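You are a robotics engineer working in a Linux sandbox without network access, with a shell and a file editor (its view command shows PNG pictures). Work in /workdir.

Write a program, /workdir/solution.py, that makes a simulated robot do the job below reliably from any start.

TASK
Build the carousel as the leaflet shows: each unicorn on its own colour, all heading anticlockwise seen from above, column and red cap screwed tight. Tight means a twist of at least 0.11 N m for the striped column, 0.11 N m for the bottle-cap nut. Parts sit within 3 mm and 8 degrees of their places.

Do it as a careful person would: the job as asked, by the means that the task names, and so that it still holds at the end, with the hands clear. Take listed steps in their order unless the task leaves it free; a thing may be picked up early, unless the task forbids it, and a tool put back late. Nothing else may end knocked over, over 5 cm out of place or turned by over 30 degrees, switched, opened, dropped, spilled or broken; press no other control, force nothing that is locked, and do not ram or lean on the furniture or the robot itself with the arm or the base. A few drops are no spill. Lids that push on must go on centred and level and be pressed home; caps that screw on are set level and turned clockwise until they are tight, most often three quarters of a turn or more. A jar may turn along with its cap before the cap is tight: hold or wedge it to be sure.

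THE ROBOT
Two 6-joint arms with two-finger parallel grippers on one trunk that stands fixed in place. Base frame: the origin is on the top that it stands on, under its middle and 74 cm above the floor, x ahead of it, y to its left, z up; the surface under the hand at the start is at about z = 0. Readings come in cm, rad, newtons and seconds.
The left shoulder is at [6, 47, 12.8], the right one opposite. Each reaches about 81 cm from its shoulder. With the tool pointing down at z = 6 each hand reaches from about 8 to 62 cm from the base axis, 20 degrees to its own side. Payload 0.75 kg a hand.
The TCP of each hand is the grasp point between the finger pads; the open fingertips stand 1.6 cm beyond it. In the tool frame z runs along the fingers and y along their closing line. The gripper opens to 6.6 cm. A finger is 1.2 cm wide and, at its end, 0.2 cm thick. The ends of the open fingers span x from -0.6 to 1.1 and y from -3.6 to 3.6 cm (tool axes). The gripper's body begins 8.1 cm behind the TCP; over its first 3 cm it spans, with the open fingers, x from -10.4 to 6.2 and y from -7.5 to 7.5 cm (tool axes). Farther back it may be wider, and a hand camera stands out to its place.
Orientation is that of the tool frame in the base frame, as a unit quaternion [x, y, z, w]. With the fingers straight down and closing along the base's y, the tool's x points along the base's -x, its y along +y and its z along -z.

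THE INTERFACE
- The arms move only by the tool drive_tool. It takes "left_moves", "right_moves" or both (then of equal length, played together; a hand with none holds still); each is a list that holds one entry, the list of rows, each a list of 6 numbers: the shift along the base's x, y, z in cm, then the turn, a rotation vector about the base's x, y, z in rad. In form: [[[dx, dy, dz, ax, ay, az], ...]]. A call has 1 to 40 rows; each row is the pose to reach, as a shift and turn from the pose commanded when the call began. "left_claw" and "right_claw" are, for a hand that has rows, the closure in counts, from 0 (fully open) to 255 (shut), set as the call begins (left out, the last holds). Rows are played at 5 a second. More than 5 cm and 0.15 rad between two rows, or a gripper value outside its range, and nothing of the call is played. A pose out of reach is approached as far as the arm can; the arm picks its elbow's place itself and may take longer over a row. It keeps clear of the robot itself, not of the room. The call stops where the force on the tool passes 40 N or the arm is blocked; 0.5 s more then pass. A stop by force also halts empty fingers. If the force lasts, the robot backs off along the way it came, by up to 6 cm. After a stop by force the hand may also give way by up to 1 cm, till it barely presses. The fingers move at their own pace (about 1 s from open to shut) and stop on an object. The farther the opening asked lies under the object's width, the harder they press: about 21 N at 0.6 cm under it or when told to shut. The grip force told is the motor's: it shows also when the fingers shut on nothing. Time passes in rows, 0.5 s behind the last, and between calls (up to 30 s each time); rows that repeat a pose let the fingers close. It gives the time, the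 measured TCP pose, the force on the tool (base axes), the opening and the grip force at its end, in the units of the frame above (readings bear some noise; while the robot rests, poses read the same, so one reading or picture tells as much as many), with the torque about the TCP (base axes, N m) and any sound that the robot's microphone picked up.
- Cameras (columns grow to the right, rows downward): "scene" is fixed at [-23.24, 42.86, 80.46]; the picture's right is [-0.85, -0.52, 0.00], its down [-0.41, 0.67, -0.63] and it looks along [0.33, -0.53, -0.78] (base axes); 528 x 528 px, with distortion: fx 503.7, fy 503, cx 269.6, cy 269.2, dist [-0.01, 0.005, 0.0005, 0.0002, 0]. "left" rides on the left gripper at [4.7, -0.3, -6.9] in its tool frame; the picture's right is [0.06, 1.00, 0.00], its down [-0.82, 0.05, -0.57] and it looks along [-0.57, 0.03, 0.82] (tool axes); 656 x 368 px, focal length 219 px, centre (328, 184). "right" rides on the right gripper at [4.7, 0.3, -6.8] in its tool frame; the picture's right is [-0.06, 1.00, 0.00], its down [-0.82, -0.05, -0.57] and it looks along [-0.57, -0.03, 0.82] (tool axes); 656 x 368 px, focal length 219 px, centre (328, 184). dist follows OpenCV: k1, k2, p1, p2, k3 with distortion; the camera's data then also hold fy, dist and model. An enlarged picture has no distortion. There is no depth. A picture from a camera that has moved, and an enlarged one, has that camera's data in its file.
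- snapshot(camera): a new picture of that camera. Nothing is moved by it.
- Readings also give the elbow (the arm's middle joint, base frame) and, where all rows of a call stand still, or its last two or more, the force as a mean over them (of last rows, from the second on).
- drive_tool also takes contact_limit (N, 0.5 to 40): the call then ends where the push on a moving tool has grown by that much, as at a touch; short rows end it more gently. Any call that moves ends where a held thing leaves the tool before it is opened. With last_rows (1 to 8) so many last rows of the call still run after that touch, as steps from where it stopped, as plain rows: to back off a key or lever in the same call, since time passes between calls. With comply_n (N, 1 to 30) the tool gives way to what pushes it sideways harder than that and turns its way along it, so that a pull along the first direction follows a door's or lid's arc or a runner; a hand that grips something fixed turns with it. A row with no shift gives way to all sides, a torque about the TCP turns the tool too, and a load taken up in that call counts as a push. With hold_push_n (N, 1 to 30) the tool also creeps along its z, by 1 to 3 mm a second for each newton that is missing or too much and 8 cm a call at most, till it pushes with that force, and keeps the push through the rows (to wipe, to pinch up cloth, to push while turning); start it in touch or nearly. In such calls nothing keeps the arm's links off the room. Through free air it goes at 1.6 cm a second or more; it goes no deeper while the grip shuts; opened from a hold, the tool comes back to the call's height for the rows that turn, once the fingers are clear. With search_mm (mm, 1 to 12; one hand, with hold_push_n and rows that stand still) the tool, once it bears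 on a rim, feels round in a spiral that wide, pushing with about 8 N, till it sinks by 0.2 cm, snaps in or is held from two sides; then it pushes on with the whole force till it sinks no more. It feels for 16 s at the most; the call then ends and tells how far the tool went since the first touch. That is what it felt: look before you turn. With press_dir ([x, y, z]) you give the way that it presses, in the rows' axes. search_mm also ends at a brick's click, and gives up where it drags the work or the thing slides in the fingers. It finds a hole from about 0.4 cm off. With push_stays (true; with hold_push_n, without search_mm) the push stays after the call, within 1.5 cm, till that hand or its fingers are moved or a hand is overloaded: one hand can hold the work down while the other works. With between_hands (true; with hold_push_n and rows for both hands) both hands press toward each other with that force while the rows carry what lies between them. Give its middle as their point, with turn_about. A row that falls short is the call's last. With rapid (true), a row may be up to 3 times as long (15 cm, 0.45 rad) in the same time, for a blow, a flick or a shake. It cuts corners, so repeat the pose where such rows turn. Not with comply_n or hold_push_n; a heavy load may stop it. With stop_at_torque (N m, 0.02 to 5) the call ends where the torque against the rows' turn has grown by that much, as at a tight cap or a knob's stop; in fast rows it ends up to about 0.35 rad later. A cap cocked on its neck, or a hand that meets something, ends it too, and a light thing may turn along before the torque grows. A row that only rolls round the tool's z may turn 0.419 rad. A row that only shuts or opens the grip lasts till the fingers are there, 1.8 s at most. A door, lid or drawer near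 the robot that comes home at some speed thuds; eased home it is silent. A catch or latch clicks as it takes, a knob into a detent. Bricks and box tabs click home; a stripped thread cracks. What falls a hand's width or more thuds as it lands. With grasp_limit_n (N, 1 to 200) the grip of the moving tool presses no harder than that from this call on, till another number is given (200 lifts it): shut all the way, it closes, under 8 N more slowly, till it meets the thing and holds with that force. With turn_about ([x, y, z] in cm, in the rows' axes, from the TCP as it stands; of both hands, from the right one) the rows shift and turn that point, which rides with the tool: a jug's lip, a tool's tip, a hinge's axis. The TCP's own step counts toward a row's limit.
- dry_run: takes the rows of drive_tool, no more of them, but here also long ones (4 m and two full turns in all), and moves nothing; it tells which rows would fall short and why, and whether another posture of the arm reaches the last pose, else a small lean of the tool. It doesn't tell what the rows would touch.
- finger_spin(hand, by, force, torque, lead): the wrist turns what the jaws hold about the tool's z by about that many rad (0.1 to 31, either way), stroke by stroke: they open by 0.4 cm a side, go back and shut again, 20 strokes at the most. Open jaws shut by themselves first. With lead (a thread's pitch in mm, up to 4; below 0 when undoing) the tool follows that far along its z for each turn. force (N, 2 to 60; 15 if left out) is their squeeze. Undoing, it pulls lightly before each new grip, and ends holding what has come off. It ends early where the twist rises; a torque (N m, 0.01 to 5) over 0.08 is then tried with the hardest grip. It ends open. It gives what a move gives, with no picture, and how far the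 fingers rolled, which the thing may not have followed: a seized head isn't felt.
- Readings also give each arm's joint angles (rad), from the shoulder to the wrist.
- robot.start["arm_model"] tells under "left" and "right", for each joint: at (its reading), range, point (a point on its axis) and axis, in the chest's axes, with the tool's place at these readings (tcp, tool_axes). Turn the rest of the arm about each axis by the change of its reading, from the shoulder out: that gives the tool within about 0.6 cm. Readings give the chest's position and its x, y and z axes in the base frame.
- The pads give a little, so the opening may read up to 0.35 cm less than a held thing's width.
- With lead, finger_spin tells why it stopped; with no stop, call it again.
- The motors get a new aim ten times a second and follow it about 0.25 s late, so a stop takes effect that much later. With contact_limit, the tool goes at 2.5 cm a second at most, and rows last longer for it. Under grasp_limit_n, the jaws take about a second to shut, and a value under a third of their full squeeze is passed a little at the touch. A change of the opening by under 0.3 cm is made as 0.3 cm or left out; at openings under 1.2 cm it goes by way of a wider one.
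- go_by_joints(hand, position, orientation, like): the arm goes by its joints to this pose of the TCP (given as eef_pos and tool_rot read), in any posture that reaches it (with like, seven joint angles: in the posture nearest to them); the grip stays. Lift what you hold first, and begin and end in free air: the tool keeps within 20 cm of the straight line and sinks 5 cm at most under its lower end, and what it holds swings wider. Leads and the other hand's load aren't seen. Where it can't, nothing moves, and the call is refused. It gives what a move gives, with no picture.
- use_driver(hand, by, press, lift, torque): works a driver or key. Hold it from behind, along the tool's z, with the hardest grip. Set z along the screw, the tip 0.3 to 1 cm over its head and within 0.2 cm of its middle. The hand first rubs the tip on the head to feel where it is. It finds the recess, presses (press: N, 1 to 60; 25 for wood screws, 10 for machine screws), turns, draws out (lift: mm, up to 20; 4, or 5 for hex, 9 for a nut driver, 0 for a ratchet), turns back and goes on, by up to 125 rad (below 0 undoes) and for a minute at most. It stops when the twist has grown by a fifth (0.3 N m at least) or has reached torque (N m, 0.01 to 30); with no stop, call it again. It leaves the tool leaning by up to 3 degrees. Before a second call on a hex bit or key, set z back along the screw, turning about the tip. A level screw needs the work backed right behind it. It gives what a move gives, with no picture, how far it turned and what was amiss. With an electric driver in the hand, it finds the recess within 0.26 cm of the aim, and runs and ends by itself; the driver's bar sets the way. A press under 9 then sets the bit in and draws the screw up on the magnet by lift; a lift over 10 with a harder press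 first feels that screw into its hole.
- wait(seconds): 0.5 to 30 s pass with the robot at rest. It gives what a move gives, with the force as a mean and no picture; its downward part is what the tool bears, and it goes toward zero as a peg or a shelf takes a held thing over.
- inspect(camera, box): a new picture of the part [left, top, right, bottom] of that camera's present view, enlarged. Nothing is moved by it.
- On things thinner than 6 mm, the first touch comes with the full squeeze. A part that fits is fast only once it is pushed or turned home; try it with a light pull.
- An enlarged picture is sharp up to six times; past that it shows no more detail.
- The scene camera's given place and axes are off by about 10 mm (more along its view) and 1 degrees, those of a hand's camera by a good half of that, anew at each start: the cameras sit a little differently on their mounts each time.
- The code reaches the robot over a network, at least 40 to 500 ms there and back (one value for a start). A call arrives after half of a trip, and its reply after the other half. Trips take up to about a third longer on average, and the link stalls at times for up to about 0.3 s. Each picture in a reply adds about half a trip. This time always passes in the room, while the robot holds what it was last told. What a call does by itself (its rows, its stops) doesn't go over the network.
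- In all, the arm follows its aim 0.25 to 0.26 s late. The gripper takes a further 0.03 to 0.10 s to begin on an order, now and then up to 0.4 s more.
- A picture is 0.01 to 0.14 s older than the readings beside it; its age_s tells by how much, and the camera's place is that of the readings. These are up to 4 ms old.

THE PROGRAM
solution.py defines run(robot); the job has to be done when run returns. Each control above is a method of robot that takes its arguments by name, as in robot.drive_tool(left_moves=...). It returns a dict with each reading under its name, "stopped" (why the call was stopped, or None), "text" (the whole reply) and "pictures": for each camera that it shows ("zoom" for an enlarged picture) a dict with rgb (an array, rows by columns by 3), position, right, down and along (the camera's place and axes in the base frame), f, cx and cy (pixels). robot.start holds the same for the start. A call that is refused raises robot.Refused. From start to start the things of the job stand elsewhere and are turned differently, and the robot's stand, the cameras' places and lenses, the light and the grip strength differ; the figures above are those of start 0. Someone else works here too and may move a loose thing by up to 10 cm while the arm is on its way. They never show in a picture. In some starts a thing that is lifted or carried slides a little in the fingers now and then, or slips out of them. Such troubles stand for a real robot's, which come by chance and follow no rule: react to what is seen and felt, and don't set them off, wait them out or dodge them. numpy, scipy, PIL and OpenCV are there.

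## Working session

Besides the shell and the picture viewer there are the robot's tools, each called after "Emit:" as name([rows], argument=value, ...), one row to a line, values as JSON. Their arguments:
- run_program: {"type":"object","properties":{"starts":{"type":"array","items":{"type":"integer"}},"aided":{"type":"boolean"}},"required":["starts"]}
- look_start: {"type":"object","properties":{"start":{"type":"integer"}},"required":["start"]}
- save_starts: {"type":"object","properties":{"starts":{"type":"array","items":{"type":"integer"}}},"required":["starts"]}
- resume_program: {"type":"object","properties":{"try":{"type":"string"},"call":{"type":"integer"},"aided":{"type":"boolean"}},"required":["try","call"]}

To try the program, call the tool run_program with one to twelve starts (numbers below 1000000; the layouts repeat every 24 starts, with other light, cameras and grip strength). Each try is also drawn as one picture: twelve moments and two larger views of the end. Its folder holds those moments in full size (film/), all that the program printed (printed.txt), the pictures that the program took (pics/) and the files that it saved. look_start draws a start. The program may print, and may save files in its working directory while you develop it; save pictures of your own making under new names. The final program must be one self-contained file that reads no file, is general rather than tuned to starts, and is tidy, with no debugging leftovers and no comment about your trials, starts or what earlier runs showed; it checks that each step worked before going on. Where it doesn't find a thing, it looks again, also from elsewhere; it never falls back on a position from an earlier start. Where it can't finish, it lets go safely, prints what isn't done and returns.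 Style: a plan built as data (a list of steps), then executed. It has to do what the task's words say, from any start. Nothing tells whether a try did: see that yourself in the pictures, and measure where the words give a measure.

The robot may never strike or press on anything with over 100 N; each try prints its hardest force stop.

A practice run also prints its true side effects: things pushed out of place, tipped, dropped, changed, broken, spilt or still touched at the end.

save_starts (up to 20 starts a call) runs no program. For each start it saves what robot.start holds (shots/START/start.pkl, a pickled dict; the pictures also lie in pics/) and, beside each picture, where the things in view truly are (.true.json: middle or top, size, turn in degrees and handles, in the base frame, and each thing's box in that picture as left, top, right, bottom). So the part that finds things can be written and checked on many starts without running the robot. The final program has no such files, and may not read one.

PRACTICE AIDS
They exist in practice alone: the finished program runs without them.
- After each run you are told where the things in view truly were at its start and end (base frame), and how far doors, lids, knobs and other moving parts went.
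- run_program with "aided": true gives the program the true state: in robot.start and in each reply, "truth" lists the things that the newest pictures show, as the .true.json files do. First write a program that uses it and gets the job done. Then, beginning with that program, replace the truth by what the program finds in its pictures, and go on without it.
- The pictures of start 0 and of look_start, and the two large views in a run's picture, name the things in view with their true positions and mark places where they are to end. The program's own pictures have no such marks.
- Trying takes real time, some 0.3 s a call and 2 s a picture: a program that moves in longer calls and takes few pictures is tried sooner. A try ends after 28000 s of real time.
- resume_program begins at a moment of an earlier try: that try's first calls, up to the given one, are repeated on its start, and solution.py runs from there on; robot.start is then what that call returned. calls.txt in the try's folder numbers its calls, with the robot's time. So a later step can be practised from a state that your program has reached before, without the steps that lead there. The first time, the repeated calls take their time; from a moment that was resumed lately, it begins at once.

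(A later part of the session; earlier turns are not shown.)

```bash
cd /workdir/s; cat f_job.py
```

```text
# ---------------------------------------------------------------- taking and placing

TIGHT = .11  # N m
PUSH = 15  # N; the hand leans down while it screws, so that the base does not turn along


class Job(Cell):
    """The moves that build the carousel."""

    def __init__(self, robot):
        super().__init__(robot)
        self.part, self.origin = None, None  # the part at hand, and where it was taken from
        self.watcher = None  # the arm that watches it
        self.misses = []  # the parts and tool poses with which taking has just failed

    def seat(self, part):
        """Where the part belongs."""
        if part in self.unicorns:
            return self.deck.T @ self.deck.slot(part.colour)
        return self.base.T @ pose(part.level * UP)

    def entry(self, part):
        """How far above its seat the part begins to engage."""
        if part in self.unicorns:
            return SLOT_TOP - .4
        return (7.6 if part.level < 7.6 else self.column.level + 12.4) - part.level

    def height(self, part):
        """How far the part is above its seat."""
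        return part.place[2] - self.seat(part)[2, 3]

    def stoop(self, part):
        """How far a unicorn leans forward in its slot, at the tip of its horn."""
        return part.size * rotvec(inv(self.seat(part)) @ part.T)[1]

    def marks(self, part):
        """The parts of the carousel by which the seat of this one is found."""
        if part in self.unicorns:
            return [self.deck]
        return {self.column: [self.base, self.deck], self.canopy: [self.deck, self.column],
                self.cap: [self.canopy, self.column]}.get(part, [self.base])

    # ------------------------------------------------------------ choosing

    def settings(self, arm, part, grip):
        """The part's poses at its seat that the hand can serve with this grip, best first, each after its mark."""
        room, seat, choices = self.gauge(arm, part.width + 1.2, [part], False), self.seat(part), []
        for T in [seat] if part.flat else [seat @ yawed(yaw) for yaw in range(0, 360, 15)]:
            tool = T @ inv(grip)
            q = arm.solve(raised(tool, self.entry(part) + 1.5))
            if q is not None and arm.solve(tool, q) is not None and room(tool) > .2:
                choices.append((arm.ease(q) + min(room(tool), 2), T))
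        return sorted(choices, key=lambda choice: -choice[0])

    def missed(self, T):
        """How often taking a part has just failed at about this tool pose."""
        return sum(norm(gap_to(T, miss) / np.repeat([3, .4], 3)) < 1 for _, miss in self.misses)

    def choose_grasp(self, arm, part):
        """The best tool pose for taking the part, in the part's frame, after a mark for how good it is."""
        room, choices, setting = self.gauge(arm, part.width + 1.6, [part], False), [], {}
        for grasp in part.grasps():
            T = part.T @ grasp
            gap = min(room(T), room(raised(T, 3)))
            q = arm.solve(T) if gap > .15 else None
            if q is not None and arm.solve(raised(T, 7), q) is not None:
                kind = tuple(np.round((grasp[:3, :3] if part.flat else grasp[2, :3]).ravel(), 2))
                if kind not in setting:
                    setting[kind] = max([mark for mark, _ in self.settings(arm, part, inv(grasp))], default=-20)
                mark = 2 * min(gap, 1.5) + arm.ease(q) + setting[kind] - (180 - tilt_of(T)) / 60 - self.missed(T)
                choices.append((mark, grasp))
        return next(((mark, grasp) for mark, grasp in sorted(choices, key=lambda choice: -choice[0])
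                     if mark > -9 and arm.clears_itself(part.T @ grasp)), (-9, None))

    def choose(self, parts):
        """The mark, hand, part and grasp with which one of these parts is best brought to its seat."""
        choices = [(mark - 3 * ramp(norm(part.place - arm.shoulder), 35, 65), arm, part, grasp)
                   for arm in self.arms for part in parts if norm(part.place - arm.shoulder) < 70
                   for mark, grasp in [self.choose_grasp(arm, part)] if mark > -9]
        return max(choices, key=lambda choice: choice[0], default=(-9, None, None, None))

    # ------------------------------------------------------------ seeing closely

    def refit(self, arm, part, reach=.7):
        """Looks at a part that should be near where it is believed to be."""
        view, outline = self.look(arm, part.frame(reach + .5)), self.outline([part], part.T)
        slack = .8 * reach, part.wobble if part in self.built else part.slack
        for ways in ((0 * UP, .6 * UP, -.6 * UP, *ring(4) * .8), ring(10) * 1.4):
            fit = best_fit([view], outline, [shifted(part.T, reach * way) for way in ways], slack, reach, .7)
            if fit.share > .25 + reach / 5 and fit.support > 12:
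                part.T = part.upright(fit.T) if part.thread and part in self.built else fit.T
                return
        raise Trouble(f'the {part.name} is not where it was')

    def fit_load(self, arm, views):
        """Finds the load's pose in views that are given in the tool frame. It may have slipped between the pads.

        A flat one can be all but hidden in both views, and is then taken to sit as it did."""
        part, pad = arm.load, pose((.35, 0, 1))
        part.T, grip = arm.tool @ arm.grip, part.squared(arm.grip) if part.flat else arm.grip
        starts = [pad @ pose(turn=(0, tip, 0)) @ inv(pad) @ grip for tip in np.radians([0, -8, 8, -18, 18, -30, 30])]
        starts += [shifted(grip, way) for way in ((-.7, 0, 0), (.7, 0, 0), (0, 0, .7), (0, 0, -.7), (0, 0, 1.4))]
        starts[1:1] = [grip @ yawed(turn) for turn in (-7, 7, -15, 15, -25, 25) if part is self.deck]
        fit = best_fit(views, self.outline([part], part.T), starts, part.play, .6, .6)
        if fit.share > .35:
            arm.grip = fit.T
        elif not part.flat:
            raise Trouble(f'the {part.name} is not in the hand as it should be')
        part.T = arm.tool @ arm.grip

    def check_load(self, arm):
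        """Sees with the hand's own camera how a round load sits in the fingers."""
        if not arm.load.flat:
            self.fit_load(arm, [self.look(arm, arm.load.frame(1)).moved(inv(arm.tool))])

    def watch(self, arm, points, mark, across, elevations):
        """Puts a hand where its camera sees these points and the mark, if it can along the line across."""
        middle, choices, scene = points.mean(0), [], moved(mark.T, mark.skin)
        for yaw in arm.heading(middle) + np.arange(-105, 106, 15):
            for elevation in elevations:
                for distance in (19, 23, 27):
                    poses = [arm.aimed(middle, yaw, elevation, distance, off) for off in (15, 30, 42)]
                    eye = moved(poses[0], arm.lens.T[:3, 3])
                    hidden = np.any([part.hides(moved(inv(part.T), points), moved(inv(part.T), eye), .12)
                                     for part in self.known()], axis=0).mean()
                    merit = (min(abs(bearing(yaw) @ across), .9) - 3 * hidden - distance / 50
                             - abs(elevation - elevations[0]) / 100)
                    choices += [(merit - k / 20 + arm.lens.sees(arm.lens.project(moved(inv(T), scene))).mean(), T)
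                                for k, T in enumerate(poses)]
        for T in self.free(arm, (T for _, T in sorted(choices, key=lambda choice: -choice[0])), 3):
            return self.travel(arm, T, opening=OPEN)
        raise Trouble(f'the {arm.side} hand finds no place to watch from')

    def watch_load(self, arm, across):
        """Puts the other hand where it sees the place at which the load goes on."""
        part = arm.load
        below = np.outer([-5.5, -5] if part.broad else [-1.6, -1, -.5, 0], UP)
        self.watch(self.other(arm), moved(raised(self.seat(part), self.entry(part) + 1.5), below), self.marks(part)[0],
                   across, (22, 14, 30))

    def register(self, view, parts, at):
        """The move that takes these parts of the carousel to where the view shows them, or None."""
        rock = .04 if parts == [self.deck] else .012
        slack = (.5, (rock, rock, .03 if self.deck in parts else .001))
        starts = [shifted(at, view.T[:3, :3] @ way) for way in (0 * UP, *ring(4) * .7)]
        starts += [self.deck.T @ yawed(turn) @ inv(self.deck.T) @ at for turn in (-7, 7, -14, 14) if self.deck in parts]
        fit = best_fit([view], self.outline(parts, at), starts, slack, .7, .66)
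        return fit.T @ inv(at) if fit.share > .5 and fit.support > 20 else None

    def measure(self, arm):
        """Sees from two sides how the held part stands to its seat. A broad one blocks its own hand's view."""
        part, marks, watcher, views = arm.load, self.marks(arm.load), self.other(arm), []
        for n, seer in enumerate((watcher if part.broad else arm, watcher)):
            if n and part.broad:
                self.watch_load(arm, unit(np.cross(UP, part.place - moved(watcher.tool, watcher.lens.T[:3, 3]))))
            view = self.look(seer, np.r_[marks[0].frame(.3), part.frame(.5)])
            move = self.register(view, marks, raised(self.seat(part), self.entry(part)))
            if move is None and seer is watcher:
                raise Trouble('the carousel is not where it was')
            if move is not None and seer is arm:
                self.put(self.base, move @ self.base.T)
                move = pose()
            if move is not None:
                views.append(view.moved(inv(move @ arm.tool)))
        self.fit_load(arm, views)

    def fit_seated(self, watcher, part, height):
        """Looks at a part that should sit that much above its seat. Gives the fit, and how far off that place it is."""
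        marks = self.marks(part)
        points = [moved(each.T, each.skin[::len(each.skin) // 12]) for each in [part] + marks[:part is self.canopy]]
        self.watch(watcher, np.concatenate(points), marks[0], part.T[:3, 1], (25, 35, 15))
        view = self.look(watcher, np.r_[marks[0].frame(.5), part.frame(.5)])
        move = self.register(view, marks, part.T)
        if move is None:
            raise Trouble('the carousel is not where it was')
        self.put(self.base, move @ self.base.T)
        seat = part.T = raised(self.seat(part), height) @ yawed(0 if part.flat else yaw_of(inv(self.base.T) @ part.T))
        slack = (.07, .07, .5), (.05, .05, part.slack[2] / 5)
        fit = best_fit([view], self.outline([part], seat), [raised(seat, z) for z in (0, .4, .9, 1.5)], slack, .4, .65)
        return fit, gap_to(seat, fit.T)

    def check_seat(self, watcher, part, height=0.):
        """Sees that a part that was let go sits at its seat, or that much above it. In doubt both hands have a look."""
        fits = []
        for arm in (watcher, self.other(watcher)):
            self.rest(self.other(arm))
            fit, miss = self.fit_seated(arm, part, height)
            if fit.share > .4 and abs(miss[2]) < .22 and norm(miss[3:5]) < .12:
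                return
            fits.append(fit)
        fit = max(fits, key=lambda fit: fit.share)
        if fit.share > .4:
            part.T = fit.T
        if fit.share <= .4 or not part.thread:
            self.built.remove(part)
        raise Trouble(f'the {part.name} does not sit in its place')

    def leaning(self, parts):
        """Looks how these unicorns stand in their slots. Gives those that lean forward."""
        arm, middle, views = self.watcher, self.deck.place + 3 * UP, []
        self.rest(self.other(arm))
        ways = [(arm.heading(middle) + arm.sign * turn, 52, 24) for turn in (-35, 15)]
        for view in self.views_of(arm, middle, 8.5, ways):
            move = self.register(view, [self.deck], self.deck.T)
            views += [] if move is None else [view.moved(inv(move))]
        for part in parts:
            seat = part.T = self.seat(part)
            starts = [seat @ pose(turn=(aside, forward, 0)) for forward in (0, .07) for aside in (0, -.08, .08)]
            fit = best_fit(views, self.outline([part], seat), starts, (.06, (.06, .06, .02)), .3, .85)
            part.T = fit.T if fit.share > .4 else seat
        return [part for part in parts if self.stoop(part) > .22]

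    # ------------------------------------------------------------ moves

    def close(self, arm, part):
        """Shuts the fingers on the part."""
        arm.set_opening(0)
        if not arm.holds(part):
            raise Trouble(f'the fingers missed the {part.name}')
        arm.load, arm.grip, part.held = part, part.squared(inv(arm.tool) @ part.T), True
        part.T = arm.tool @ arm.grip

    def take(self, arm, part, grasp):
        """Brings the fingers round the part, looking at it on the way, and shuts them."""
        self.rest(self.other(arm))
        self.misses.append((part, part.T @ grasp))
        was, top, room = part.place, part.clearance(grasp), self.gauge(arm, part.width + 1.6, [part], False)
        above = raised(part.T @ grasp, top + .5)
        lookouts = [raised(above @ pose((0, y, 0)), more) for more in (1.5, 4.5, 0) for y in part.asides]
        lookouts = (T for T in lookouts if all(room(between(T, above, share)) > .5 for share in np.arange(0, 1, .2)))
        self.travel(arm, next(self.free(arm, lookouts, 1), above), opening=OPEN)
        self.refit(arm, part)
        arm.set_opening(part.width + 1.6)
        arm.slide(raised(part.T @ grasp, top + .5), 1.5)
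        arm.settle(raised(part.T @ grasp, 2), .25)
        self.refit(arm, part, .4)
        arm.settle(part.T @ grasp, .15)
        self.close(arm, part)
        self.misses.clear()
        for other in self.unicorns if part.flat and part not in self.built else ():  # their board may have slid
            if other is not part and other not in self.built:
                other.T = shifted(other.T, (part.place - was) * [.7, .7, 0])

    def pick(self, arm, part, grasp):
        """Takes the part and draws it straight up out of whatever it stands in."""
        self.take(arm, part, grasp)
        self.origin = part.T
        arm.play(arm.way_to(raised(arm.tool, 2), pace=.5) + arm.way_to(raised(arm.tool, 5), pace=1.2)[2:])
        self.check_load(arm)

    def let_go(self, arm):
        part, arm.load = arm.load, None
        part.held = False
        arm.set_opening(part.width + 1.6)

    def release(self, arm):
        """Lets go and draws the fingers clear of the part."""
        above = moved(arm.load.T, arm.load.skin)[:, 2].max() - arm.tool[2, 3] + TIP
        self.let_go(arm)
        self.rise(arm, np.clip(above, 2.5, 3.5))

    def rise(self, arm, height):
        """Goes straight up, as far as the arm reaches."""
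        paths = (arm.straight(arm.q, raised(arm.tool, share * height), 1.2) for share in (1, .6, .3))
        arm.play(next(filter(None, paths), [arm.q]))

    def bring(self, arm):
        """Carries the load over its seat, and the other hand to where it can watch. Gives the load's turn there."""
        part, watcher = arm.load, self.other(arm)
        self.rest(watcher)
        settings = self.settings(arm, part, arm.grip)
        if not settings:
            raise Trouble(f'the {arm.side} hand cannot bring the {part.name} to its place')
        turn, hover = inv(self.seat(part)) @ settings[0][1], raised(settings[0][1], self.entry(part) + 1.5)
        self.travel(arm, hover @ inv(arm.grip))
        self.check_load(arm)
        arm.settle(raised(hover, -.5) @ inv(arm.grip), .4)
        self.watch_load(arm, bearing(watcher.heading(part.place) + 45) if part.broad else arm.tool[:3, 1])
        return turn

    def line_up(self, arm, turn):
        """Brings the load close and straight above its seat."""
        part = arm.load
        for _ in range(5):
            self.measure(arm)
            goal = raised(self.seat(part) @ turn, self.entry(part) + .6)
            miss = gap_to(part.T, goal)
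            arm.settle(goal @ inv(arm.grip), .13)
            if norm(miss[:2]) < .3 and norm(miss[3:5]) < .035 and abs(miss[2]) < .6:
                return
        raise Trouble(f'the {part.name} cannot be lined up')

    def press_to(self, arm, seat, height, enough):
        """Tells whether the load has got down far enough, after a push to that height if it had not."""
        if self.height(arm.load) > enough - .15:
            arm.slide(raised(seat, height) @ inv(arm.grip), .4)
        return self.height(arm.load) < enough

    def gets_home(self, arm, seat):
        """Whether the load, once it has engaged, gets as far as it goes without being screwed."""
        part, deck = arm.load, self.deck
        if not part.flat:
            return part.thread > 0 or self.press_to(arm, seat, -.1, .3) or self.press_to(arm, seat, -.4, .6)
        move = self.register(self.look(arm, deck.frame(.3)), [deck], deck.T)
        if move is not None:  # the deck rocks under the hand, and rights itself afterwards
            self.put(deck, shifted(deck.T, (moved(move, deck.place) - deck.place) * [1, 1, 0]) @ yawed(yaw_of(move)))
        return norm(gap_to(self.seat(part), part.T)[:2]) < .5 and self.height(part) < .8

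    def insert(self, arm, turn):
        """Lowers the load onto its stud or into its slot. If it lands on the rim, it is lifted and lined up anew."""
        part = arm.load
        entry = self.entry(part)
        for _ in range(5):
            self.line_up(arm, turn)
            seat = self.seat(part) @ turn
            arm.play(arm.way_to(*(seat @ pose((0, y, entry + z)) @ inv(arm.grip) for y, z in part.feel), pace=.24))
            if self.press_to(arm, seat, entry + part.feel[-1][1] - .4, entry - part.bite) and self.gets_home(arm, seat):
                return
            arm.slide(raised(seat, entry + 1) @ inv(arm.grip), .5)
        raise Trouble(f'the {part.name} does not go on')

    def deck_marks(self, waiting):
        """How well one of the waiting unicorns could be served, for each turn of the deck."""
        deck, marks = self.deck.T, {}
        for angle in range(-90, 91, 15):
            self.put(self.deck, deck @ yawed(angle))
            marks[angle] = self.choose(waiting)[0] - abs(angle) / 150
        self.put(self.deck, deck)
        return marks

    def best_turn(self, arm, hold, marks):
        """The best turn that a hand holding a unicorn at this tool pose can give the deck: mark, angle and path."""
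        room, deck, best = self.gauge(arm, 2, self.built + self.unicorns, False), self.deck.T, (-99, 0, [])
        for way in (-1, 1):
            q, path = None, []
            for angle in way * np.arange(0, 95, 5):
                T = deck @ yawed(angle) @ inv(deck) @ hold
                q = arm.solve(T, q)
                if q is None or room(T) < min(.4, .6 * room(hold)) or arm.solve(raised(T, 4), q) is None:
                    break
                path.append(q)
                if angle in marks:
                    best = max(best, (marks[angle] + arm.ease(q) / 3, angle, list(path)), key=lambda choice: choice[0])
        return best

    def turn_deck(self, arm, marks):
        """Turns the deck by the unicorn in the hand, so that the slot of one that is waiting gets easy to serve."""
        self.rest(self.other(arm))
        _, angle, path = self.best_turn(arm, raised(arm.tool, -.3 - self.height(arm.load)), marks)
        if angle:
            arm.play(path)
            self.put(self.deck, self.deck.T @ yawed(angle))

    def set_aside(self, waiting, least):
        """Sets a part aside, if that gets the mark for serving one of these above the least. Tells whether it did."""
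        for other in self.known(*self.built, *self.unicorns, *self.fixtures, *waiting):
            was, other.T = other.T, None
            (mark, _, freed, _), other.T = self.choose(waiting), was
            _, arm, _, grasp = self.choose([other]) if mark > least else (0, None, None, None)
            if arm is not None:
                spots = [T @ yawed(yaw) for T in self.bare_spot(arm, other, freed) for yaw in range(0, 360, 45)]
                room = self.gauge(arm, other.width + 1.6, [other], False)
                for T in spots:
                    if room(T @ grasp) > 1.5 and arm.solve(T @ grasp) is not None:
                        self.pick(arm, other, grasp)
                        self.origin = raised(T, -.1)
                        self.set_down(arm)
                        return True
        return False

    def bring_slot_round(self, waiting, least):
        """Turns the deck by a unicorn on it, if that gets the mark for serving a waiting one above the least."""
        marks = self.deck_marks(waiting)
        choices = [(self.best_turn(arm, T, marks)[0] - self.missed(T) - ramp(norm(T[:3, 3] - arm.shoulder), 40, 60),
                    arm, part, grasp)
                   for part in self.built if part.flat for arm in self.arms for grasp in part.grasps()
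                   for T in [part.T @ grasp] if self.gauge(arm, 2, [part], False)(T) > .55]
        mark, arm, part, grasp = max(choices, key=lambda choice: choice[0], default=(-9, None, None, None))
        if mark > least:
            self.take(arm, part, grasp)
            self.turn_deck(arm, marks)
            self.release(arm)
            part.T = self.seat(part)
            self.rest(arm)
            self.locate(arm)

    def nudge(self, part, more):
        """Tips a unicorn back onto its foot by its horn, and that much more."""
        choices = [(arm.ease(q) + min(room(T), 1.5), arm, prod) for arm in self.arms
                   for room in [self.gauge(arm, 0, [part], False)] for prod in part.prods() for T in [part.T @ prod]
                   for q in [arm.solve(raised(T, 4))] if q is not None and room(T) > .5]
        if not choices:
            raise Trouble(f'no hand can get at the {part.name}')
        _, arm, prod = max(choices, key=lambda choice: choice[0])
        before, beyond = shifted(prod, (.7, 0, 0)), shifted(prod, (-self.stoop(part) - more, 0, 0))
        self.rest(self.other(arm))
        self.travel(arm, raised(part.T @ before, 4), opening=0)
        self.refit(arm, part)
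        arm.settle(part.T @ before, .25)
        arm.slide(part.T @ beyond, .15)
        arm.play(arm.way_to(part.T @ before, raised(part.T @ before, 3), pace=.5))
        arm.set_opening(OPEN)
        self.watcher = arm

    def regrip(self, arm, part):
        """Takes a part that sits on its thread anew, with the wrist turned back."""
        self.let_go(arm)
        arm.wind_back()
        part.T = pose(part.upright(part.T)[:3, 3])
        self.refit(arm, part, .8)
        arm.settle(part.T @ part.grasp(yaw_of(arm.tool @ hand_pose((0, 0, 0), 0))), .17)
        self.close(arm, part)
        T = part.T
        self.put(self.base, yawed(yaw_of(self.base.T), part.place * [1, 1, 0]))
        part.T = T

    def take_to_screw(self, part):
        """Takes a part that sits on its thread from straight above, with the hand that reaches best."""
        choices = [(arm.ease(q * [1, 1, 1, 1, 1, 0]) - arm.clockwise * q[5] / 10, arm, grasp) for arm in self.arms
                   for grasp in map(part.grasp, range(0, 360, 10))
                   for q in [arm.solve(raised(part.T @ grasp, part.clearance(grasp) + .5))]
                   if q is not None and abs(q[5]) < ROLL]
        if not choices:
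            raise Trouble(f'no hand can turn the {part.name}')
        _, arm, grasp = max(choices, key=lambda choice: choice[0])
        self.take(arm, part, grasp)
        return arm

    def set_down(self, arm):
        """Puts the load back where it was taken from."""
        part = arm.load
        self.travel(arm, raised(self.origin, 3) @ inv(arm.grip))
        arm.settle(raised(self.origin, 2) @ inv(arm.grip))
        arm.slide(self.origin @ inv(arm.grip), .3)
        self.release(arm)
        part.T = self.origin

    # ------------------------------------------------------------ steps

    def holder(self):
        return next((arm for arm in self.arms if arm.load), None)

    def put_on(self, parts):
        """Takes the best placed of these parts to its seat, or goes on with that."""
        if self.part not in self.built:
            waiting, arm = [part for part in parts if part not in self.built], self.holder()
            if arm is None:
                choice = self.choose(waiting)
                if choice[0] < 0:
                    if not self.set_aside(waiting, choice[0] + 1.5) and waiting[0].flat:
                        self.bring_slot_round(waiting, choice[0] + 1.5)
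                    choice = self.choose(waiting)
                _, arm, self.part, grasp = choice
                if arm is None:
                    self.part = waiting[0]
                    raise Trouble(f'no hand can get at the {self.part.name}')
                self.pick(arm, self.part, grasp)
            turn = self.bring(arm)
            self.insert(arm, turn)
            self.built.append(self.part)
            if len(waiting) > 1:
                self.turn_deck(arm, self.deck_marks([part for part in waiting if part is not self.part]))
                if self.height(self.part) > .9:
                    self.built.pop()
                    raise Trouble(f'the {self.part.name} came out of its slot')
            if self.part is not self.column:
                self.release(arm)
                self.part.T = raised(self.seat(self.part) @ turn, self.part.thread)
                self.rest(arm)
            self.watcher = self.other(arm)
        if not self.holder():
            self.check_seat(self.watcher, self.part, self.part.thread)

    def screw(self, parts):
        """Screws a part down, stroke by stroke, and tightens it."""
        part = self.part = parts[0]
        if part not in self.built:
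            self.put_on(parts)
        arm = self.holder() or self.take_to_screw(part)
        self.rest(self.other(arm))
        for stroke in range(16):
            push = PUSH + np.clip(2 * (stroke - 5), 0, 7)
            seated = arm.spin(part.place * [1, 1, 0], push)
            self.regrip(arm, part)
            if seated and arm.wring(part.place * [1, 1, 0], push, TIGHT + .09) > TIGHT + .07:
                self.release(arm)
                self.rest(arm)
                part.T = self.seat(part)
                self.locate(self.other(arm))
                return self.check_seat(self.other(arm), part)
        raise Trouble(f'the {part.name} does not get tight')

    def straighten(self, parts):
        """Sets unicorns upright that lean forward in their slots, which takes their middles off their places."""
        leaning = self.leaning(parts)
        for more in (0, .15, .3):
            for part in leaning:
                with suppress(Trouble):
                    self.nudge(part, more)
            leaning = leaning and self.leaning(parts)
        for part in leaning:
            print(f'The {part.name} still leans in its slot.')

    def clear_up(self, _):
        for arm in self.arms:
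            self.rest(arm)

    def get_clear(self):
        """Frees both hands and takes them to rest. A part that is carried stays in the hand."""
        for arm in self.arms:
            arm.anchor()
            if arm.load and (arm.load in self.built or not arm.holds(arm.load)):
                self.let_go(arm)
            elif not arm.load and arm.opening < 3.2:
                arm.set_opening(arm.opening + 1.6)
            if self.gauge(arm, arm.opening)(arm.tool) < 2.5:
                self.rise(arm, 6)
        for arm in sorted(self.arms, key=lambda arm: -arm.tool[2, 3] if not arm.load else 0):
            self.rest(arm)

    def recover(self):
        """After a mishap: gets clear, and looks where the carousel and the parts at hand are now."""
        self.get_clear()
        if self.holder() and self.holder().load is not self.part:
            self.set_down(self.holder())
            self.get_clear()
        parts = [part for part in self.parts if part is self.part or part in dict(self.misses)]
        if parts:
            free = [arm for arm in self.arms if not arm.load]
            arm = min(free, key=lambda arm: norm(parts[0].place - arm.shoulder))
            self.locate(arm)
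            for part in parts:
                if part.flat and part in self.built:
                    part.T = self.seat(part)
                elif part not in self.built and not part.held:
                    with suppress(Trouble):
                        self.find_again(arm, part)

    def give_up(self):
        """Lets go of everything without a drop."""
        try:
            self.get_clear()
            if self.holder():
                self.set_down(self.holder())
                self.get_clear()
        except Trouble as trouble:
            print(f'The hands could not be cleared: {trouble}.')
```

```bash
cd /workdir/s; cat dev.py; cat res.sh mk.sh; ls ../runs | tail -40
```

```text
# ================================================================ development only
import resource, pickle, time, traceback, sys, base64, zlib
SHOTS, CELL, FITS, CALLS, STATES, STEP = [], [], [], [0], {}, [0]
LOG, STREAM = open('log.txt', 'w'), open('stream.pkl', 'wb')
def log(*a):
    print(f'{now():.0f} c{CALLS[0]}', *a, file=LOG, flush=True)
def now():
    return CELL[0].arms[0].readings['time'] if CELL else 0
def r2(x, n=2):
    return np.round(np.asarray(x, float), n).tolist()
def show(T):
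    return 'None' if T is None else f'{r2(T[:3,3])} yaw {yaw_of(T):.1f} tilt {r2(np.degrees(T[:2,2]),1)}'
def showgap(g):
    return f'{r2(g[:3])} {r2(np.degrees(g[3:]),1)}'
def force(a):
    return f"F {r2(a.reading('wrist_force'), 1)} M {r2(a.reading('wrist_torque'))} open {a.opening}"
_look = Cell.look
def _look2(self, arm, at=None):
    v = _look(self, arm, at)
    SHOTS.append(dict(rgb=v.image.clip(0, 255).astype(np.uint8), f=v.focal, c=v.centre, T=v.T, lens=arm.lens.T, q=v.q, side=arm.side, opening=arm.opening,
                      covered=np.packbits(v.covered), tag=sys._getframe(1).f_code.co_name, truth=arm.readings.get('truth'), time=arm.readings['time'],
                      flaws=arm.flaws.copy(), tool=arm.tool, parts={p.name: p.T for p in self.parts}, held=[p.name for p in self.parts if p.held],
                      built=[p.name for p in self.built], call=CALLS[0]))
    pickle.dump(dict(rgb=cv2.imencode('.png', SHOTS[-1].pop('rgb'))[1], covered=zlib.compress(SHOTS[-1].pop('covered').tobytes()), **SHOTS[-1]), STREAM)
    STREAM.flush()
    v.n = len(SHOTS) - 1
    return v
Cell.look = _look2
_init = Cell.__init__
def _init2(self, robot):
    _init(self, robot); CELL[:] = [self]
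Cell.__init__ = _init2
def save(robot):
    pickle.dump(dict(prof=PROF['log'], states=STATES, start={k: v for k, v in robot.start.items() if k != 'pictures'}), open('shots.pkl', 'wb'))
def trace(cls, name, after=None):
    inner = getattr(cls, name)
    def outer(self, *a, **k):
        try:
            r = inner(self, *a, **k)
        except Trouble as t:
            log(name, 'FAILED', t, lastfits())
            raise
        text = after(self, r, *a, **k) if after else ''
        if text is not None:
            log(name, text)
        return r
    setattr(cls, name, outer)
_fit = Fit.__init__
def _fit2(self, views, outline, guess, *a, **k):
    _fit(self, views, outline, guess, *a, **k)
    FITS.append((self.merit, f'[#{",".join(str(getattr(v, "n", "")) for v in views)} sh {self.share:.2f} sup {self.support:.0f} d {showgap(gap_to(guess, self.T))}]'))
Fit.__init__ = _fit2
def lastfits():
    r = f'{len(FITS)}x' + max(FITS)[1] if FITS else ''; FITS.clear()
    return r
TN = {'spacer': 'spacer', 'cap': 'nut', 'deck': 'carousel deck', 'canopy': 'striped canopy', 'column': 'column', 'base': 'carousel base'}
def truly(part):
    name = TN.get(part.name) or part.colour + ' carousel'
    for s in SHOTS[:-3:-1]:
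        for x in s['truth'] or []:
            if name in x['name']:
                return f"TRUE {x['centre']} {x['yaw']} {x.get('tilt')}"
    return ''
trace(Job, 'refit', lambda s, r, arm, part, *a: f'{part.name} {lastfits()}')
trace(Job, 'register', lambda s, r, *a: f'{r is not None} {lastfits()}')
trace(Job, 'measure', lambda s, r, arm: f'{lastfits()} off {showgap(gap_to(s.seat(arm.load), arm.load.T))}')
trace(Job, 'take', lambda s, r, arm, part, g: f'{arm.side} {part.name} grip {r2(arm.grip[:3, 3])} {r2(arm.grip[:3, 2])} {force(arm)}')
trace(Job, 'watch', lambda s, r, arm, *a: f'{r2(arm.tool[:3, 3], 1)} {r2(arm.tool[:3, 2])}')
trace(Job, 'check_load', lambda s, r, arm: None if arm.load.flat else f'{lastfits()} part {show(arm.load.T)} {truly(arm.load)}')
trace(Job, 'insert', lambda s, r, arm, *a: f'{showgap(gap_to(s.seat(arm.load), arm.load.T))} {force(arm)}')
trace(Job, 'press_to', lambda s, r, arm, seat, h, e: f'{r} to {h:.2f} at {s.height(arm.load):.2f} {force(arm)}')
trace(Job, 'gets_home', lambda s, r, arm, seat: f'{r} off {showgap(gap_to(s.seat(arm.load), arm.load.T))}')
trace(Job, 'fit_seated', lambda s, r, arm, part, h: f'{r[0].share:.2f} {showgap(r[1])}')
trace(Job, 'line_up', lambda s, r, arm, *a: '')
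TW = []
trace(Arm, 'wring', lambda s, r, *a: f'{r2(r)} {[TW.pop(0) for _ in list(TW)]}')
trace(Arm, 'spin', lambda s, r, *a: f'{r} {r2(s.q[5])} push {a[1]:.2f}')
_relax = Arm.relax
def _relax2(self):
    log('relax', force(self), r2(self.tool[:3, 3]))
    _relax(self)
Arm.relax = _relax2
trace(Arm, 'find_mount', lambda s, r: f'{r:.2f} {r2(s.lens.T[:3, 3])} {lastfits()[:0]}')
trace(Cell, 'find_base', lambda s, r, v: f'{lastfits()}')
trace(Cell, 'adjust', lambda s, r, v: f'{r2(r, 1)}' if len(v) % 4 == 0 else None)
trace(Cell, 'search', lambda s, r, views, part, *a: f'{part.name} {len(views)} {r2(r[:2])} {show(r[2])} {lastfits()[:0]}' if part.T is not None or r[0] > .25 else None)
trace(Job, 'choose', lambda s, r, parts: None if sys._getframe(2).f_code.co_name in ('deck_marks', 'set_aside') else f'{r[0]:.1f} {r[1] and r[1].side} {r[2] and r[2].name}')
trace(Job, 'turn_deck', lambda s, r, arm, *a: f'deck {show(s.deck.T)} h {s.height(arm.load):.2f} {force(arm)}')
trace(Job, 'regrip', lambda s, r, arm, part: f'{show(part.T)} {truly(part)}')
trace(Job, 'check_seat', lambda s, r, arm, part, *a: f'{part.name} {lastfits()} {show(part.T)} {truly(part)} base {truly(s.base)}')
def alltrue(s):
    return ' '.join(f"{x['name'][:2]}:{x['tilt']}" for x in SHOTS[-1]['truth'] or [] if 'unicorn' in x['name'])
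trace(Job, 'leaning', lambda s, r, parts: f'{s.watcher.side} ' + ' '.join(f'{p.colour[:2]} {r2(np.degrees(rotvec(inv(s.seat(p)) @ p.T))[:2], 1)}' for p in parts) + f' -> {[p.colour for p in r]} {alltrue(s)} {lastfits()[:0]}')
trace(Job, 'nudge', lambda s, r, part, more: f'{s.watcher.side} {part.name} {more}')
trace(Job, 'set_aside', lambda s, r, *a: f'{r}')
trace(Job, 'bring_slot_round')
trace(Arm, 'clears_itself', lambda s, r, T: None if r or sys._getframe(5).f_code.co_name != 'put_on' and 0 else f'NO {r2(T[:3, 3], 1)} {r2(T[:3, 2])}')
trace(Job, 'set_down', lambda s, r, arm: show(s.origin))
trace(Cell, 'travel', lambda *a, **k: None)
_settle = Arm.settle
def _settle2(self, T, *a, **k):
    n = CALLS[0]
    try:
        return _settle(self, T, *a, **k)
    finally:
        log(f'settle n{CALLS[0] - n} {showgap(gap_to(T, self.tool))}' + (f' q {r2(self.q)}' if CALLS[0] - n > 3 else ''))
Arm.settle = _settle2
PROF = dict(cpu=time.process_time(), log=[])
_call = Arm.call
def _call2(self, control, **k):
    CALLS[0] += 1
    w, t, cpu = time.time(), self.readings['time'], time.process_time() - PROF['cpu']
    try:
        r = _call(self, control, **k)
    except Trouble as trouble:
        CALLS[0] -= 1
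        log('REFUSED', control, trouble)
        raise
    PROF['cpu'] = time.process_time()
    stack = [f.name for f in traceback.extract_stack()[1:-1]]
    if 'wring' in stack:
        TW.append((round(float(-self.reading('wrist_torque') @ self.tool[:3, 2]), 2), round(float(self.q[5]), 3)))
    PROF['log'].append((control, time.time() - w, self.readings['time'] - t, cpu, stack))
    if r.get('stopped') or 'heard' in r.get('text', ''):
        log('STOPPED', self.side, [s for s in stack if s not in ('outer', '_settle2')][-5:], r.get('stopped'), force(self), [l for l in r['text'].split('\n') if 'heard' in l])
    return r
Arm.call = _call2
def mark(c, label, recover=False):
    name = lambda p: p and p.name
    own = {k: (('part', v.name) if isinstance(v, Part) else ('arm', v.side) if isinstance(v, Arm) else ('misses', [(p.name, T) for p, T in v]) if k == 'misses' else ('plain', v))
           for k, v in vars(c).items() if k not in BASIC}
    STATES[CALLS[0]] = pickle.loads(pickle.dumps(dict(parts={p.name: p.T for p in c.parts}, built=[p.name for p in c.built], step=STEP[0], recover=recover, own=own,
                arms=[dict(flaws=a.flaws, lens=a.lens.T, focal=a.lens.focal, tint=a.tint, load=name(a.load), grip=a.grip, aim=a.aim, trim=a.trim) for a in c.arms])))
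    log(f'== {label}')
BASIC = 'arms base deck canopy column unicorns cap spacer parts fixtures built'.split()
_carry = carry_out
def carry_out(job, step, names):
    mark(job, PLAN[STEP[0]][0])
    r = _carry(job, step, names)
    STEP[0] += 1
    return r
_recover = Job.recover
def _recover2(self, *a):
    mark(self, 'recover', True)
    return _recover(self, *a)
Job.recover = _recover2
_print = print
def print(*a, **k):
    if 'file' not in k:
        log('PRINT', *a)
        a = (f'{now():.0f} c{CALLS[0]} s{STEP[0]}',) + a
    _print(*a, **k)
def resumed(robot):
    """a job with the state that RES holds"""
    start, st, n = pickle.loads(base64.b64decode(RES))
    class R:
        def __getattr__(s, k): return getattr(robot, k)
    r = R(); r.__dict__['start'] = dict(start, **{k: v for k, v in robot.start.items() if k not in ('pictures', 'arm_model')})
    r.start['pictures'] = {h: dict(rgb=np.zeros((368, 656, 3), np.uint8), f=219, cx=328, cy=184, position=[0, 0, 0], right=[1, 0, 0], down=[0, 1, 0], along=[0, 0, 1]) for h in ('left', 'right')}
    c = Job(r); by = {p.name: p for p in c.parts}
    for k, T in st['parts'].items(): by[k].T = T
    c.built = [by[k] for k in st['built']]
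    for a, d in zip(c.arms, st['arms']):
        a.flaws, a.lens.T, a.tint, a.load, a.grip = d['flaws'], d['lens'], d['tint'], d['load'] and by[d['load']], d['grip']
        a.lens.focal, a.aim, a.trim = d['focal'], d['aim'], d['trim']
        if a.load: a.load.held = True
    for k, (kind, v) in st.get('own', {}).items():
        setattr(c, k, by[v] if kind == 'part' else c.arms[v == 'right'] if kind == 'arm' else [(by[n], T) for n, T in v] if kind == 'misses' else [] if k == 'misses' else v)
    CALLS[0], STEP[0] = n, st.get('step', 0)
    return c, r, st
_run = run
def run(robot):
    w = time.time()
    try:
        if 'RES' in globals():
            c, robot, st = resumed(robot)
            if 'experiment' in globals():
                experiment(c)
            else:
                if st.get('recover'):
                    part = c.part
                    try:
                        c.recover()
                        PLAN[STEP[0]][1](c, [p for p in c.parts if p.name in PLAN[STEP[0]][2]])
                        STEP[0] += 1
                    except Trouble as t:
                        print('Trouble', t); return
                while STEP[0] < min(len(PLAN), globals().get('UNTIL', 99)) and carry_out(c, *PLAN[STEP[0]][1:]):
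                    pass
        else:
            _run(robot)
    except Exception:
        log(traceback.format_exc())
        print(traceback.format_exc()[-300:])
    finally:
        save(robot)
        print(f'wall {time.time() - w:.0f} peak MB {resource.getrusage(resource.RUSAGE_SELF).ru_maxrss >> 10}')
#!/bin/sh
# res.sh RUN CALL exp.py
cd /workdir/s; python3 - "$1" "$2" <<'PY'
import pickle,sys,base64
D=pickle.load(open(f'/workdir/runs/{sys.argv[1]}/shots.pkl','rb')); n=int(sys.argv[2])
open('res.py','w').write('RES = %r\n'%base64.b64encode(pickle.dumps((D['start'],D['states'][n],n))))
PY
./mk.sh dev.py res.py $3
#!/bin/sh
cd /workdir/s; cat [a-z]_*.py "$@" > ../solution.py; python3 -m py_compile ../solution.py
062_start128
062_start129
062_start130
062_start143
063_start128
063_start131
063_start132
063_start133
063_start134
063_start135
063_start136
063_start137
063_start138
063_start139
063_start140
063_start141
064_start128
064_start131
064_start132
064_start134
064_start138
064_start139
064_start140
064_start141
065_start132
065_start134
065_start138
065_start139
065_start140
065_start141
066_start141
067_start141
068_start141
069_start141
070_start141
071_start141
072_start141
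073_start141
074_start141
075_start141
```

```bash
cd /workdir/runs; for r in 070 071 072; do echo "=== $r"; grep -E "TURN|SW|regrip|spin|wring|STOPPED" ${r}_start141/log.txt | cut -c1-420; done
```

```text
=== 070
680 c393 spin False -2.78 push 15.00
689 c399 regrip [16.4, -2.32, 18.56] yaw 0.0 tilt [0.0, -0.0] TRUE [16.3, -2.2, 19.0] 89.0 0
703 c403 spin False -2.78 push 15.00
711 c409 regrip [16.5, -2.3, 18.44] yaw 0.0 tilt [-0.1, 0.0] TRUE [16.4, -2.1, 18.9] 132.0 0
725 c413 spin False -2.78 push 15.00
734 c419 regrip [16.37, -2.29, 18.3] yaw 0.0 tilt [0.2, -0.0] TRUE [16.4, -2.2, 18.8] 172.0 0
745 c431 SW push 15 x3.4 .09 .12 .07 .10 .09 .02 .03 .08 .02 .02 Fz 18.7 q -127 nut 137 [16.4, -2.1, 18.8] nopy -98 t4 lumn 90 base -111 [16.4, -2.1, 3.8]
758 c444 SW push 15 x3.4 .08 .07 .08 .05 -.00 .07 .06 .08 .08 .06 Fz 10.8 q -94 nut 102 [16.4, -2.0, 18.8] nopy -98 t4 lumn 90 base -111 [16.4, -2.0, 3.8]
770 c457 SW push 15 x3.4 .09 .09 .06 .07 .05 .06 .06 .05 .09 .11 Fz 18.0 q -61 nut 68 [16.3, -2.0, 18.7] nopy -98 t4 lumn 90 base -111 [16.3, -1.9, 3.8]
782 c469 SW push 15 x3.4 .15 .13 .18 .19 .21 .14 .21 .26 .38 Fz 13.2 q -32 nut 41 [16.3, -1.9, 18.7] nopy -98 t4 lumn 83 base -111 [16.3, -1.9, 3.8]
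804 c492 SW push 15 x-1.7 -.09 -.09 .01 -.13 -.09 -.20 -.15 -.15 -.16 -.12 -.18 -.18 -.12 -.12 -.11 -.06 -.08 -.06 -.07 -.07 Fz 15.1 q -66 nut 66 [16.3, -1.8, 18.7] nopy -98 t4 lumn 84 base -111 [16.3, -1.9, 3.8]
=== 071
743 c426 spin False -2.77 push 15.00
755 c433 regrip [16.44, -2.41, 18.55] yaw -0.0 tilt [-0.1, 0.0] TRUE [16.4, -2.3, 19.0] 87.0 0
770 c437 spin False -2.78 push 15.00
784 c445 regrip [16.48, -2.46, 18.47] yaw 0.0 tilt [0.0, -0.0] TRUE [16.4, -2.3, 18.9] 128.0 0
798 c449 spin False -2.77 push 15.00
809 c456 regrip [16.33, -2.18, 18.31] yaw 0.0 tilt [0.1, -0.0] TRUE [16.3, -2.1, 18.8] 171.0 0
820 c468 SW push 15 x3.4 .10 .03 .08 .03 .12 .07 .04 .07 .06 .08 Fz 8.6 q -126 nut 136 [16.3, -2.0, 18.8] nopy -69 lumn 90 base -111 [16.3, -2.0, 3.8]
832 c481 SW push 15 x3.4 .07 .08 .10 .09 .06 .01 .10 .05 .06 .03 Fz 18.0 q -94 nut 103 [16.3, -2.0, 18.8] nopy -69 lumn 90 base -111 [16.3, -2.0, 3.8]
845 c494 SW push 15 x3.4 .08 .05 .06 .03 .06 .08 .08 .05 .04 .03 Fz 17.7 q -60 nut 69 [16.3, -2.0, 18.7] nopy -69 lumn 90 base -111 [16.3, -2.0, 3.8]
857 c507 SW push 15 x3.4 .06 .04 .05 .07 .05 .09 .10 .05 .07 .05 Fz 18.3 q -27 nut 34 [16.2, -2.0, 18.7] nopy -69 lumn 90 base -111 [16.3, -2.0, 3.8]
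870 c520 SW push 15 x3.4 .09 .02 .02 .07 .06 .05 .06 .05 .10 .03 Fz 25.4 q 7 nut 0 [16.2, -2.0, 18.7] nopy -72 lumn 87 base -111 [16.2, -2.0, 3.8]
883 c533 SW push 15 x3.4 .05 .06 .09 .07 .04 .09 .05 .08 .08 .04 Fz 25.5 q 40 nut -34 [16.2, -1.9, 18.7] nopy -72 lumn 87 base -111 [16.2, -1.9, 3.8]
895 c546 SW push 15 x3.4 .07 .02 .09 .06 .02 .07 .04 .03 .04 .06 Fz 21.0 q 73 nut -70 [16.2, -1.9, 18.7] nopy -72 lumn 87 base -111 [16.2, -1.9, 3.8]
908 c559 SW push 15 x3.4 .04 .06 .06 .08 .05 .07 .04 .06 .06 .08 Fz 19.1 q 106 nut -104 [16.2, -1.8, 18.7] nopy -74 lumn 85 base -111 [16.2, -1.8, 3.8]
920 c572 SW push 15 x3.4 .06 .08 .07 .08 .06 .06 .08 .02 .07 .54 Fz 17.8 q 138 nut -134 [16.2, -1.8, 18.7] nopy -78 lumn 83 base -111 [16.2, -1.8, 3.8]
943 c595 SW push 15 x-1.7 -.06 -.04 -.02 -.04 -.00 -.04 -.02 -.04 -.04 -.09 -.06 -.00 -.07 -.06 -.08 -.07 -.09 -.05 -.06 -.03 Fz 6.0 q 103 nut -100 [16.2, -1.8, 18.7] nopy -80 lumn 83 base -111 [16.2, -1.8, 3.8]
=== 072
815 c459 TURN 69 push 4 step 0.14 stop False tw 0.03 Fz -4.4 q -92 nut 101 [16.3, -2.2, 18.8] nopy -70 lumn 88 base -112 [16.3, -2.1, 3.9]
822 c467 SW push 4 x3.4 .09 .07 .03 .07 .06 Fz -4.8 q -76 nut 85 [16.2, -2.0, 18.8] nopy -70 lumn 88 base -112 [16.2, -2.0, 3.8]
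830 c475 SW push 4 x3.4 .09 .07 .03 .06 .06 Fz 0.0 q -60 nut 69 [16.2, -2.0, 18.8] nopy -70 lumn 88 base -112 [16.2, -2.0, 3.8]
837 c483 SW push 4 x3.4 .07 -.03 .09 .07 .08 Fz 5.3 q -44 nut 52 [16.2, -2.0, 18.7] nopy -70 lumn 89 base -112 [16.2, -2.0, 3.8]
844 c491 SW push 4 x3.4 .11 .07 .24 .02 .01 Fz 14.6 q -28 nut 36 [16.1, -2.0, 18.7] nopy -73 lumn 86 base -113 [16.2, -2.0, 3.8]
852 c499 SW push 4 x3.4 .08 .05 .06 .10 .02 Fz 16.8 q -12 nut 19 [16.1, -2.1, 18.7] nopy -73 lumn 86 base -113 [16.1, -2.1, 3.8]
859 c507 SW push 4 x3.4 .11 .19 .05 .04 .07 Fz 11.9 q 3 nut 3 [16.1, -2.0, 18.7] nopy -72 lumn 87 base -112 [16.2, -2.0, 3.8]
867 c515 SW push 4 x3.4 .28 .21 .01 .07 .03 Fz 15.6 q 19 nut -14 [16.0, -2.0, 18.7] nopy -78 lumn 81 base -113 [16.1, -2.0, 3.8]
874 c523 SW push 4 x3.4 .05 .04 .04 .05 .04 Fz 8.0 q 35 nut -32 [16.1, -2.1, 18.7] nopy -78 lumn 82 base -113 [16.1, -2.1, 3.8]
886 c536 SW push 15 x-1.7 -.07 -.09 -.02 -.03 -.04 -.07 .00 -.08 -.10 .03 Fz 7.3 q 18 nut -17 [16.0, -2.0, 18.7] nopy -77 lumn 85 base -113 [16.0, -2.0, 3.8]
```

```bash
cd /workdir/runs; for r in 073 074 075; do echo "=== $r"; grep -vE "settle|relax|refit" ${r}_start141/log.txt | cut -c1-420; done; ls ../w | grep x_
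```

```text
=== 073
818 c461 regrip [16.32, -1.73, 18.33] yaw 0.0 tilt [0.1, 0.0] TRUE [16.3, -2.1, 18.8] 170.0 0
818 c462 nut 170 [16.3, -2.1, 18.8] nopy -70 lumn 89 base -112 [16.3, -2.1, 3.8] [ 0.04454196 -0.          1.76197978]
828 c464 ['fingers rolled: 2.496', 'strokes: 2'] F [0.5, -0.8, -2.3] M [-0.06, -0.08, 0.03] open 4.54
828 c465 nut 28 [16.0, -1.8, 18.8] nopy -114 lumn 45 base -156 [16.0, -1.8, 3.8]
884 c466 STOPPED left ['_run_code', '<module>', 'run', 'experiment'] the force on the tool changed by as much as was asked; the commanded pose is now the measured one F [-3.2, 17.1, -12.8] M [-0.27, -0.06, 0.03] open 6.57 []
884 c466 ['stopped: the force on the tool changed by as much as was asked; the commanded pose is now the measured one', 'fingers rolled: 1.152', 'strokes: 3'] F [-3.2, 17.1, -12.8] M [-0.27, -0.06, 0.03] open 6.57
884 c467 nut -29 [16.1, -1.6, 18.7] nopy -134 lumn 25 base -173 [16.1, -1.6, 3.8]
889 c468 STOPPED left ['_run_code', '<module>', 'run', 'experiment'] the jaws are shut, and hold nothing F [-2.4, 12.4, -8.3] M [-0.21, -0.08, -0.02] open 0.0 []
889 c468 ['fingers rolled: 0.0', 'strokes: 0', 'stopped: the jaws are shut, and hold nothing'] F [-2.4, 12.4, -8.3] M [-0.21, -0.08, -0.02] open 0.0
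889 c469 nut -29 [16.1, -1.6, 18.7] nopy -134 lumn 25 base -173 [16.1, -1.6, 3.8]
892 c470 STOPPED left ['_run_code', '<module>', 'run', 'experiment'] the jaws are shut, and hold nothing F [-1.9, 9.5, -7.0] M [-0.26, -0.09, -0.01] open 0.0 []
892 c470 ['fingers rolled: 0.0', 'strokes: 0', 'stopped: the jaws are shut, and hold nothing'] F [-1.9, 9.5, -7.0] M [-0.26, -0.09, -0.01] open 0.0
892 c471 nut -29 [16.1, -1.6, 18.7] nopy -134 lumn 25 base -173 [16.1, -1.6, 3.8]
892 c472 Traceback (most recent call last):
  File "solution.py", line 2099, in run
    experiment(c)
    ~~~~~~~~~~^^^
  File "solution.py", line 2179, in experiment
    c.close(arm, part)
    ~~~~~~~^^^^^^^^^^^
  File "solution.py", line 1546, in close
    raise Trouble(f'the fingers missed the {part.name}')
<run_path>.Trouble: the fingers missed the cap

892 c472 PRINT n.py", line 2099, in run
    experiment(c)
    ~~~~~~~~~~^^^
  File "solution.py", line 2179, in experiment
    c.close(arm, part)
    ~~~~~~~^^^^^^^^^^^
  File "solution.py", line 1546, in close
    raise Trouble(f'the fingers missed the {part.name}')
<run_path>.Trouble: the fingers missed the cap

892 c472 PRINT wall 80 peak MB 117
=== 074
817 c457 watcher [16.53, -7.69, 21.58] [-0.03, 0.91, -0.4]
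818 c462 0 nut 170 [16.3, -2.1, 18.8] nopy -70 lumn - base -112 [16.3, -2.1, 3.8]
824 c468 TURN 60 push 12 step 0.14 stop False tw 0.07 Fz 15.6 q -101 nut 110 [16.3, -2.1, 18.8] nopy -70 lumn - base -112 [16.3, -2.1, 3.8]
827 c475 1 nut 111 [16.3, -2.0, 18.8] nopy -70 lumn - base -111 [16.3, -2.0, 3.8]
832 c481 TURN 45 push 12 step 0.14 stop False tw 0.01 Fz 1.5 q -57 nut 66 [16.3, -2.0, 18.7] nopy -70 lumn - base -112 [16.3, -2.0, 3.8]
835 c488 2 nut 66 [16.2, -1.9, 18.8] nopy -69 lumn - base -111 [16.2, -1.9, 3.8]
841 c494 TURN 45 push 12 step 0.14 stop False tw 0.06 Fz 11.2 q -14 nut 22 [16.2, -1.9, 18.7] nopy -71 lumn - base -111 [16.2, -1.9, 3.8]
844 c501 3 nut 22 [16.2, -1.9, 18.7] nopy -70 lumn - base -111 [16.2, -1.9, 3.8]
850 c507 TURN 60 push 12 step 0.14 stop False tw 0.07 Fz 20.6 q 45 nut -37 [16.2, -1.9, 18.7] nopy -70 lumn - base -111 [16.2, -1.9, 3.8]
853 c514 4 nut -37 [16.2, -1.9, 18.7] nopy -70 lumn - base -111 [16.2, -1.9, 3.8]
859 c520 TURN 60 push 12 step 0.14 stop False tw 0.06 Fz 24.5 q 103 nut -96 [16.2, -1.9, 18.7] nopy -70 lumn - base -111 [16.2, -1.9, 3.8]
862 c527 5 nut -96 [16.2, -1.9, 18.7] nopy -70 lumn - base -111 [16.2, -1.9, 3.8]
862 c527 PRINT wall 106 peak MB 117
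=== 075
817 c457 watcher [16.56, -7.74, 21.54] [-0.03, 0.91, -0.4]
817 c458 [{'name': 'bottle-cap nut', 'centre': [16.3, -2.1, 18.8], 'size': [3.0, 3.0, 1.4], 'yaw': 170.0, 'tilt': 0, 'foot_top_z': [18.1, 19.5]}] ['stopped', 'text', 'time', 'left_eef_pos', 'left_tool_rot', 'left_wrist_force', 'left_wrist_torque', 'left_opening', 'left_grasp_force', 'left_joint angles', 'left_elbow', 'right_eef_pos', 'right_tool_rot', 'right_wrist_force', 'right_wrist_torque', 'right_opening', 'right
819 c463 nut 170 [16.3, -1.9, 19.3] nopy -71 lumn - base -113 [16.2, -2.0, 4.4] F [-5.2, 24.9, -17.8] M [-0.27, -0.13, 0.0] open 2.92
822 c469 nut 170 [16.2, -1.9, 18.8] nopy -71 lumn - base -113 [16.2, -1.9, 3.8] F [1.2, -4.6, 22.9] M [-0.31, -0.08, -0.01] open 2.92
830 c476 TURN 170 push 12 step 0.14 stop False tw 0.06 Fz 8.1 q 8 nut 0 [16.1, -1.9, 18.7] nopy -71 lumn - base -112 [16.1, -1.9, 3.8]
834 c482 nut 1 [16.1, -1.7, 19.0] nopy -71 lumn - base -112 [16.1, -1.6, 4.1] F [-3.3, 17.8, -11.5] M [0.16, -0.05, -0.02] open 2.92
837 c486 PRINT wall 54 peak MB 117
x_cap.py
x_e1.py
x_e2.py
x_e3.py
x_e4.py
x_e5.py
x_e6.py
x_e7.py
x_lean.py
x_lib.py
x_run.py
x_step.py
x_undo.py
x_until.py
x_wring.py
```

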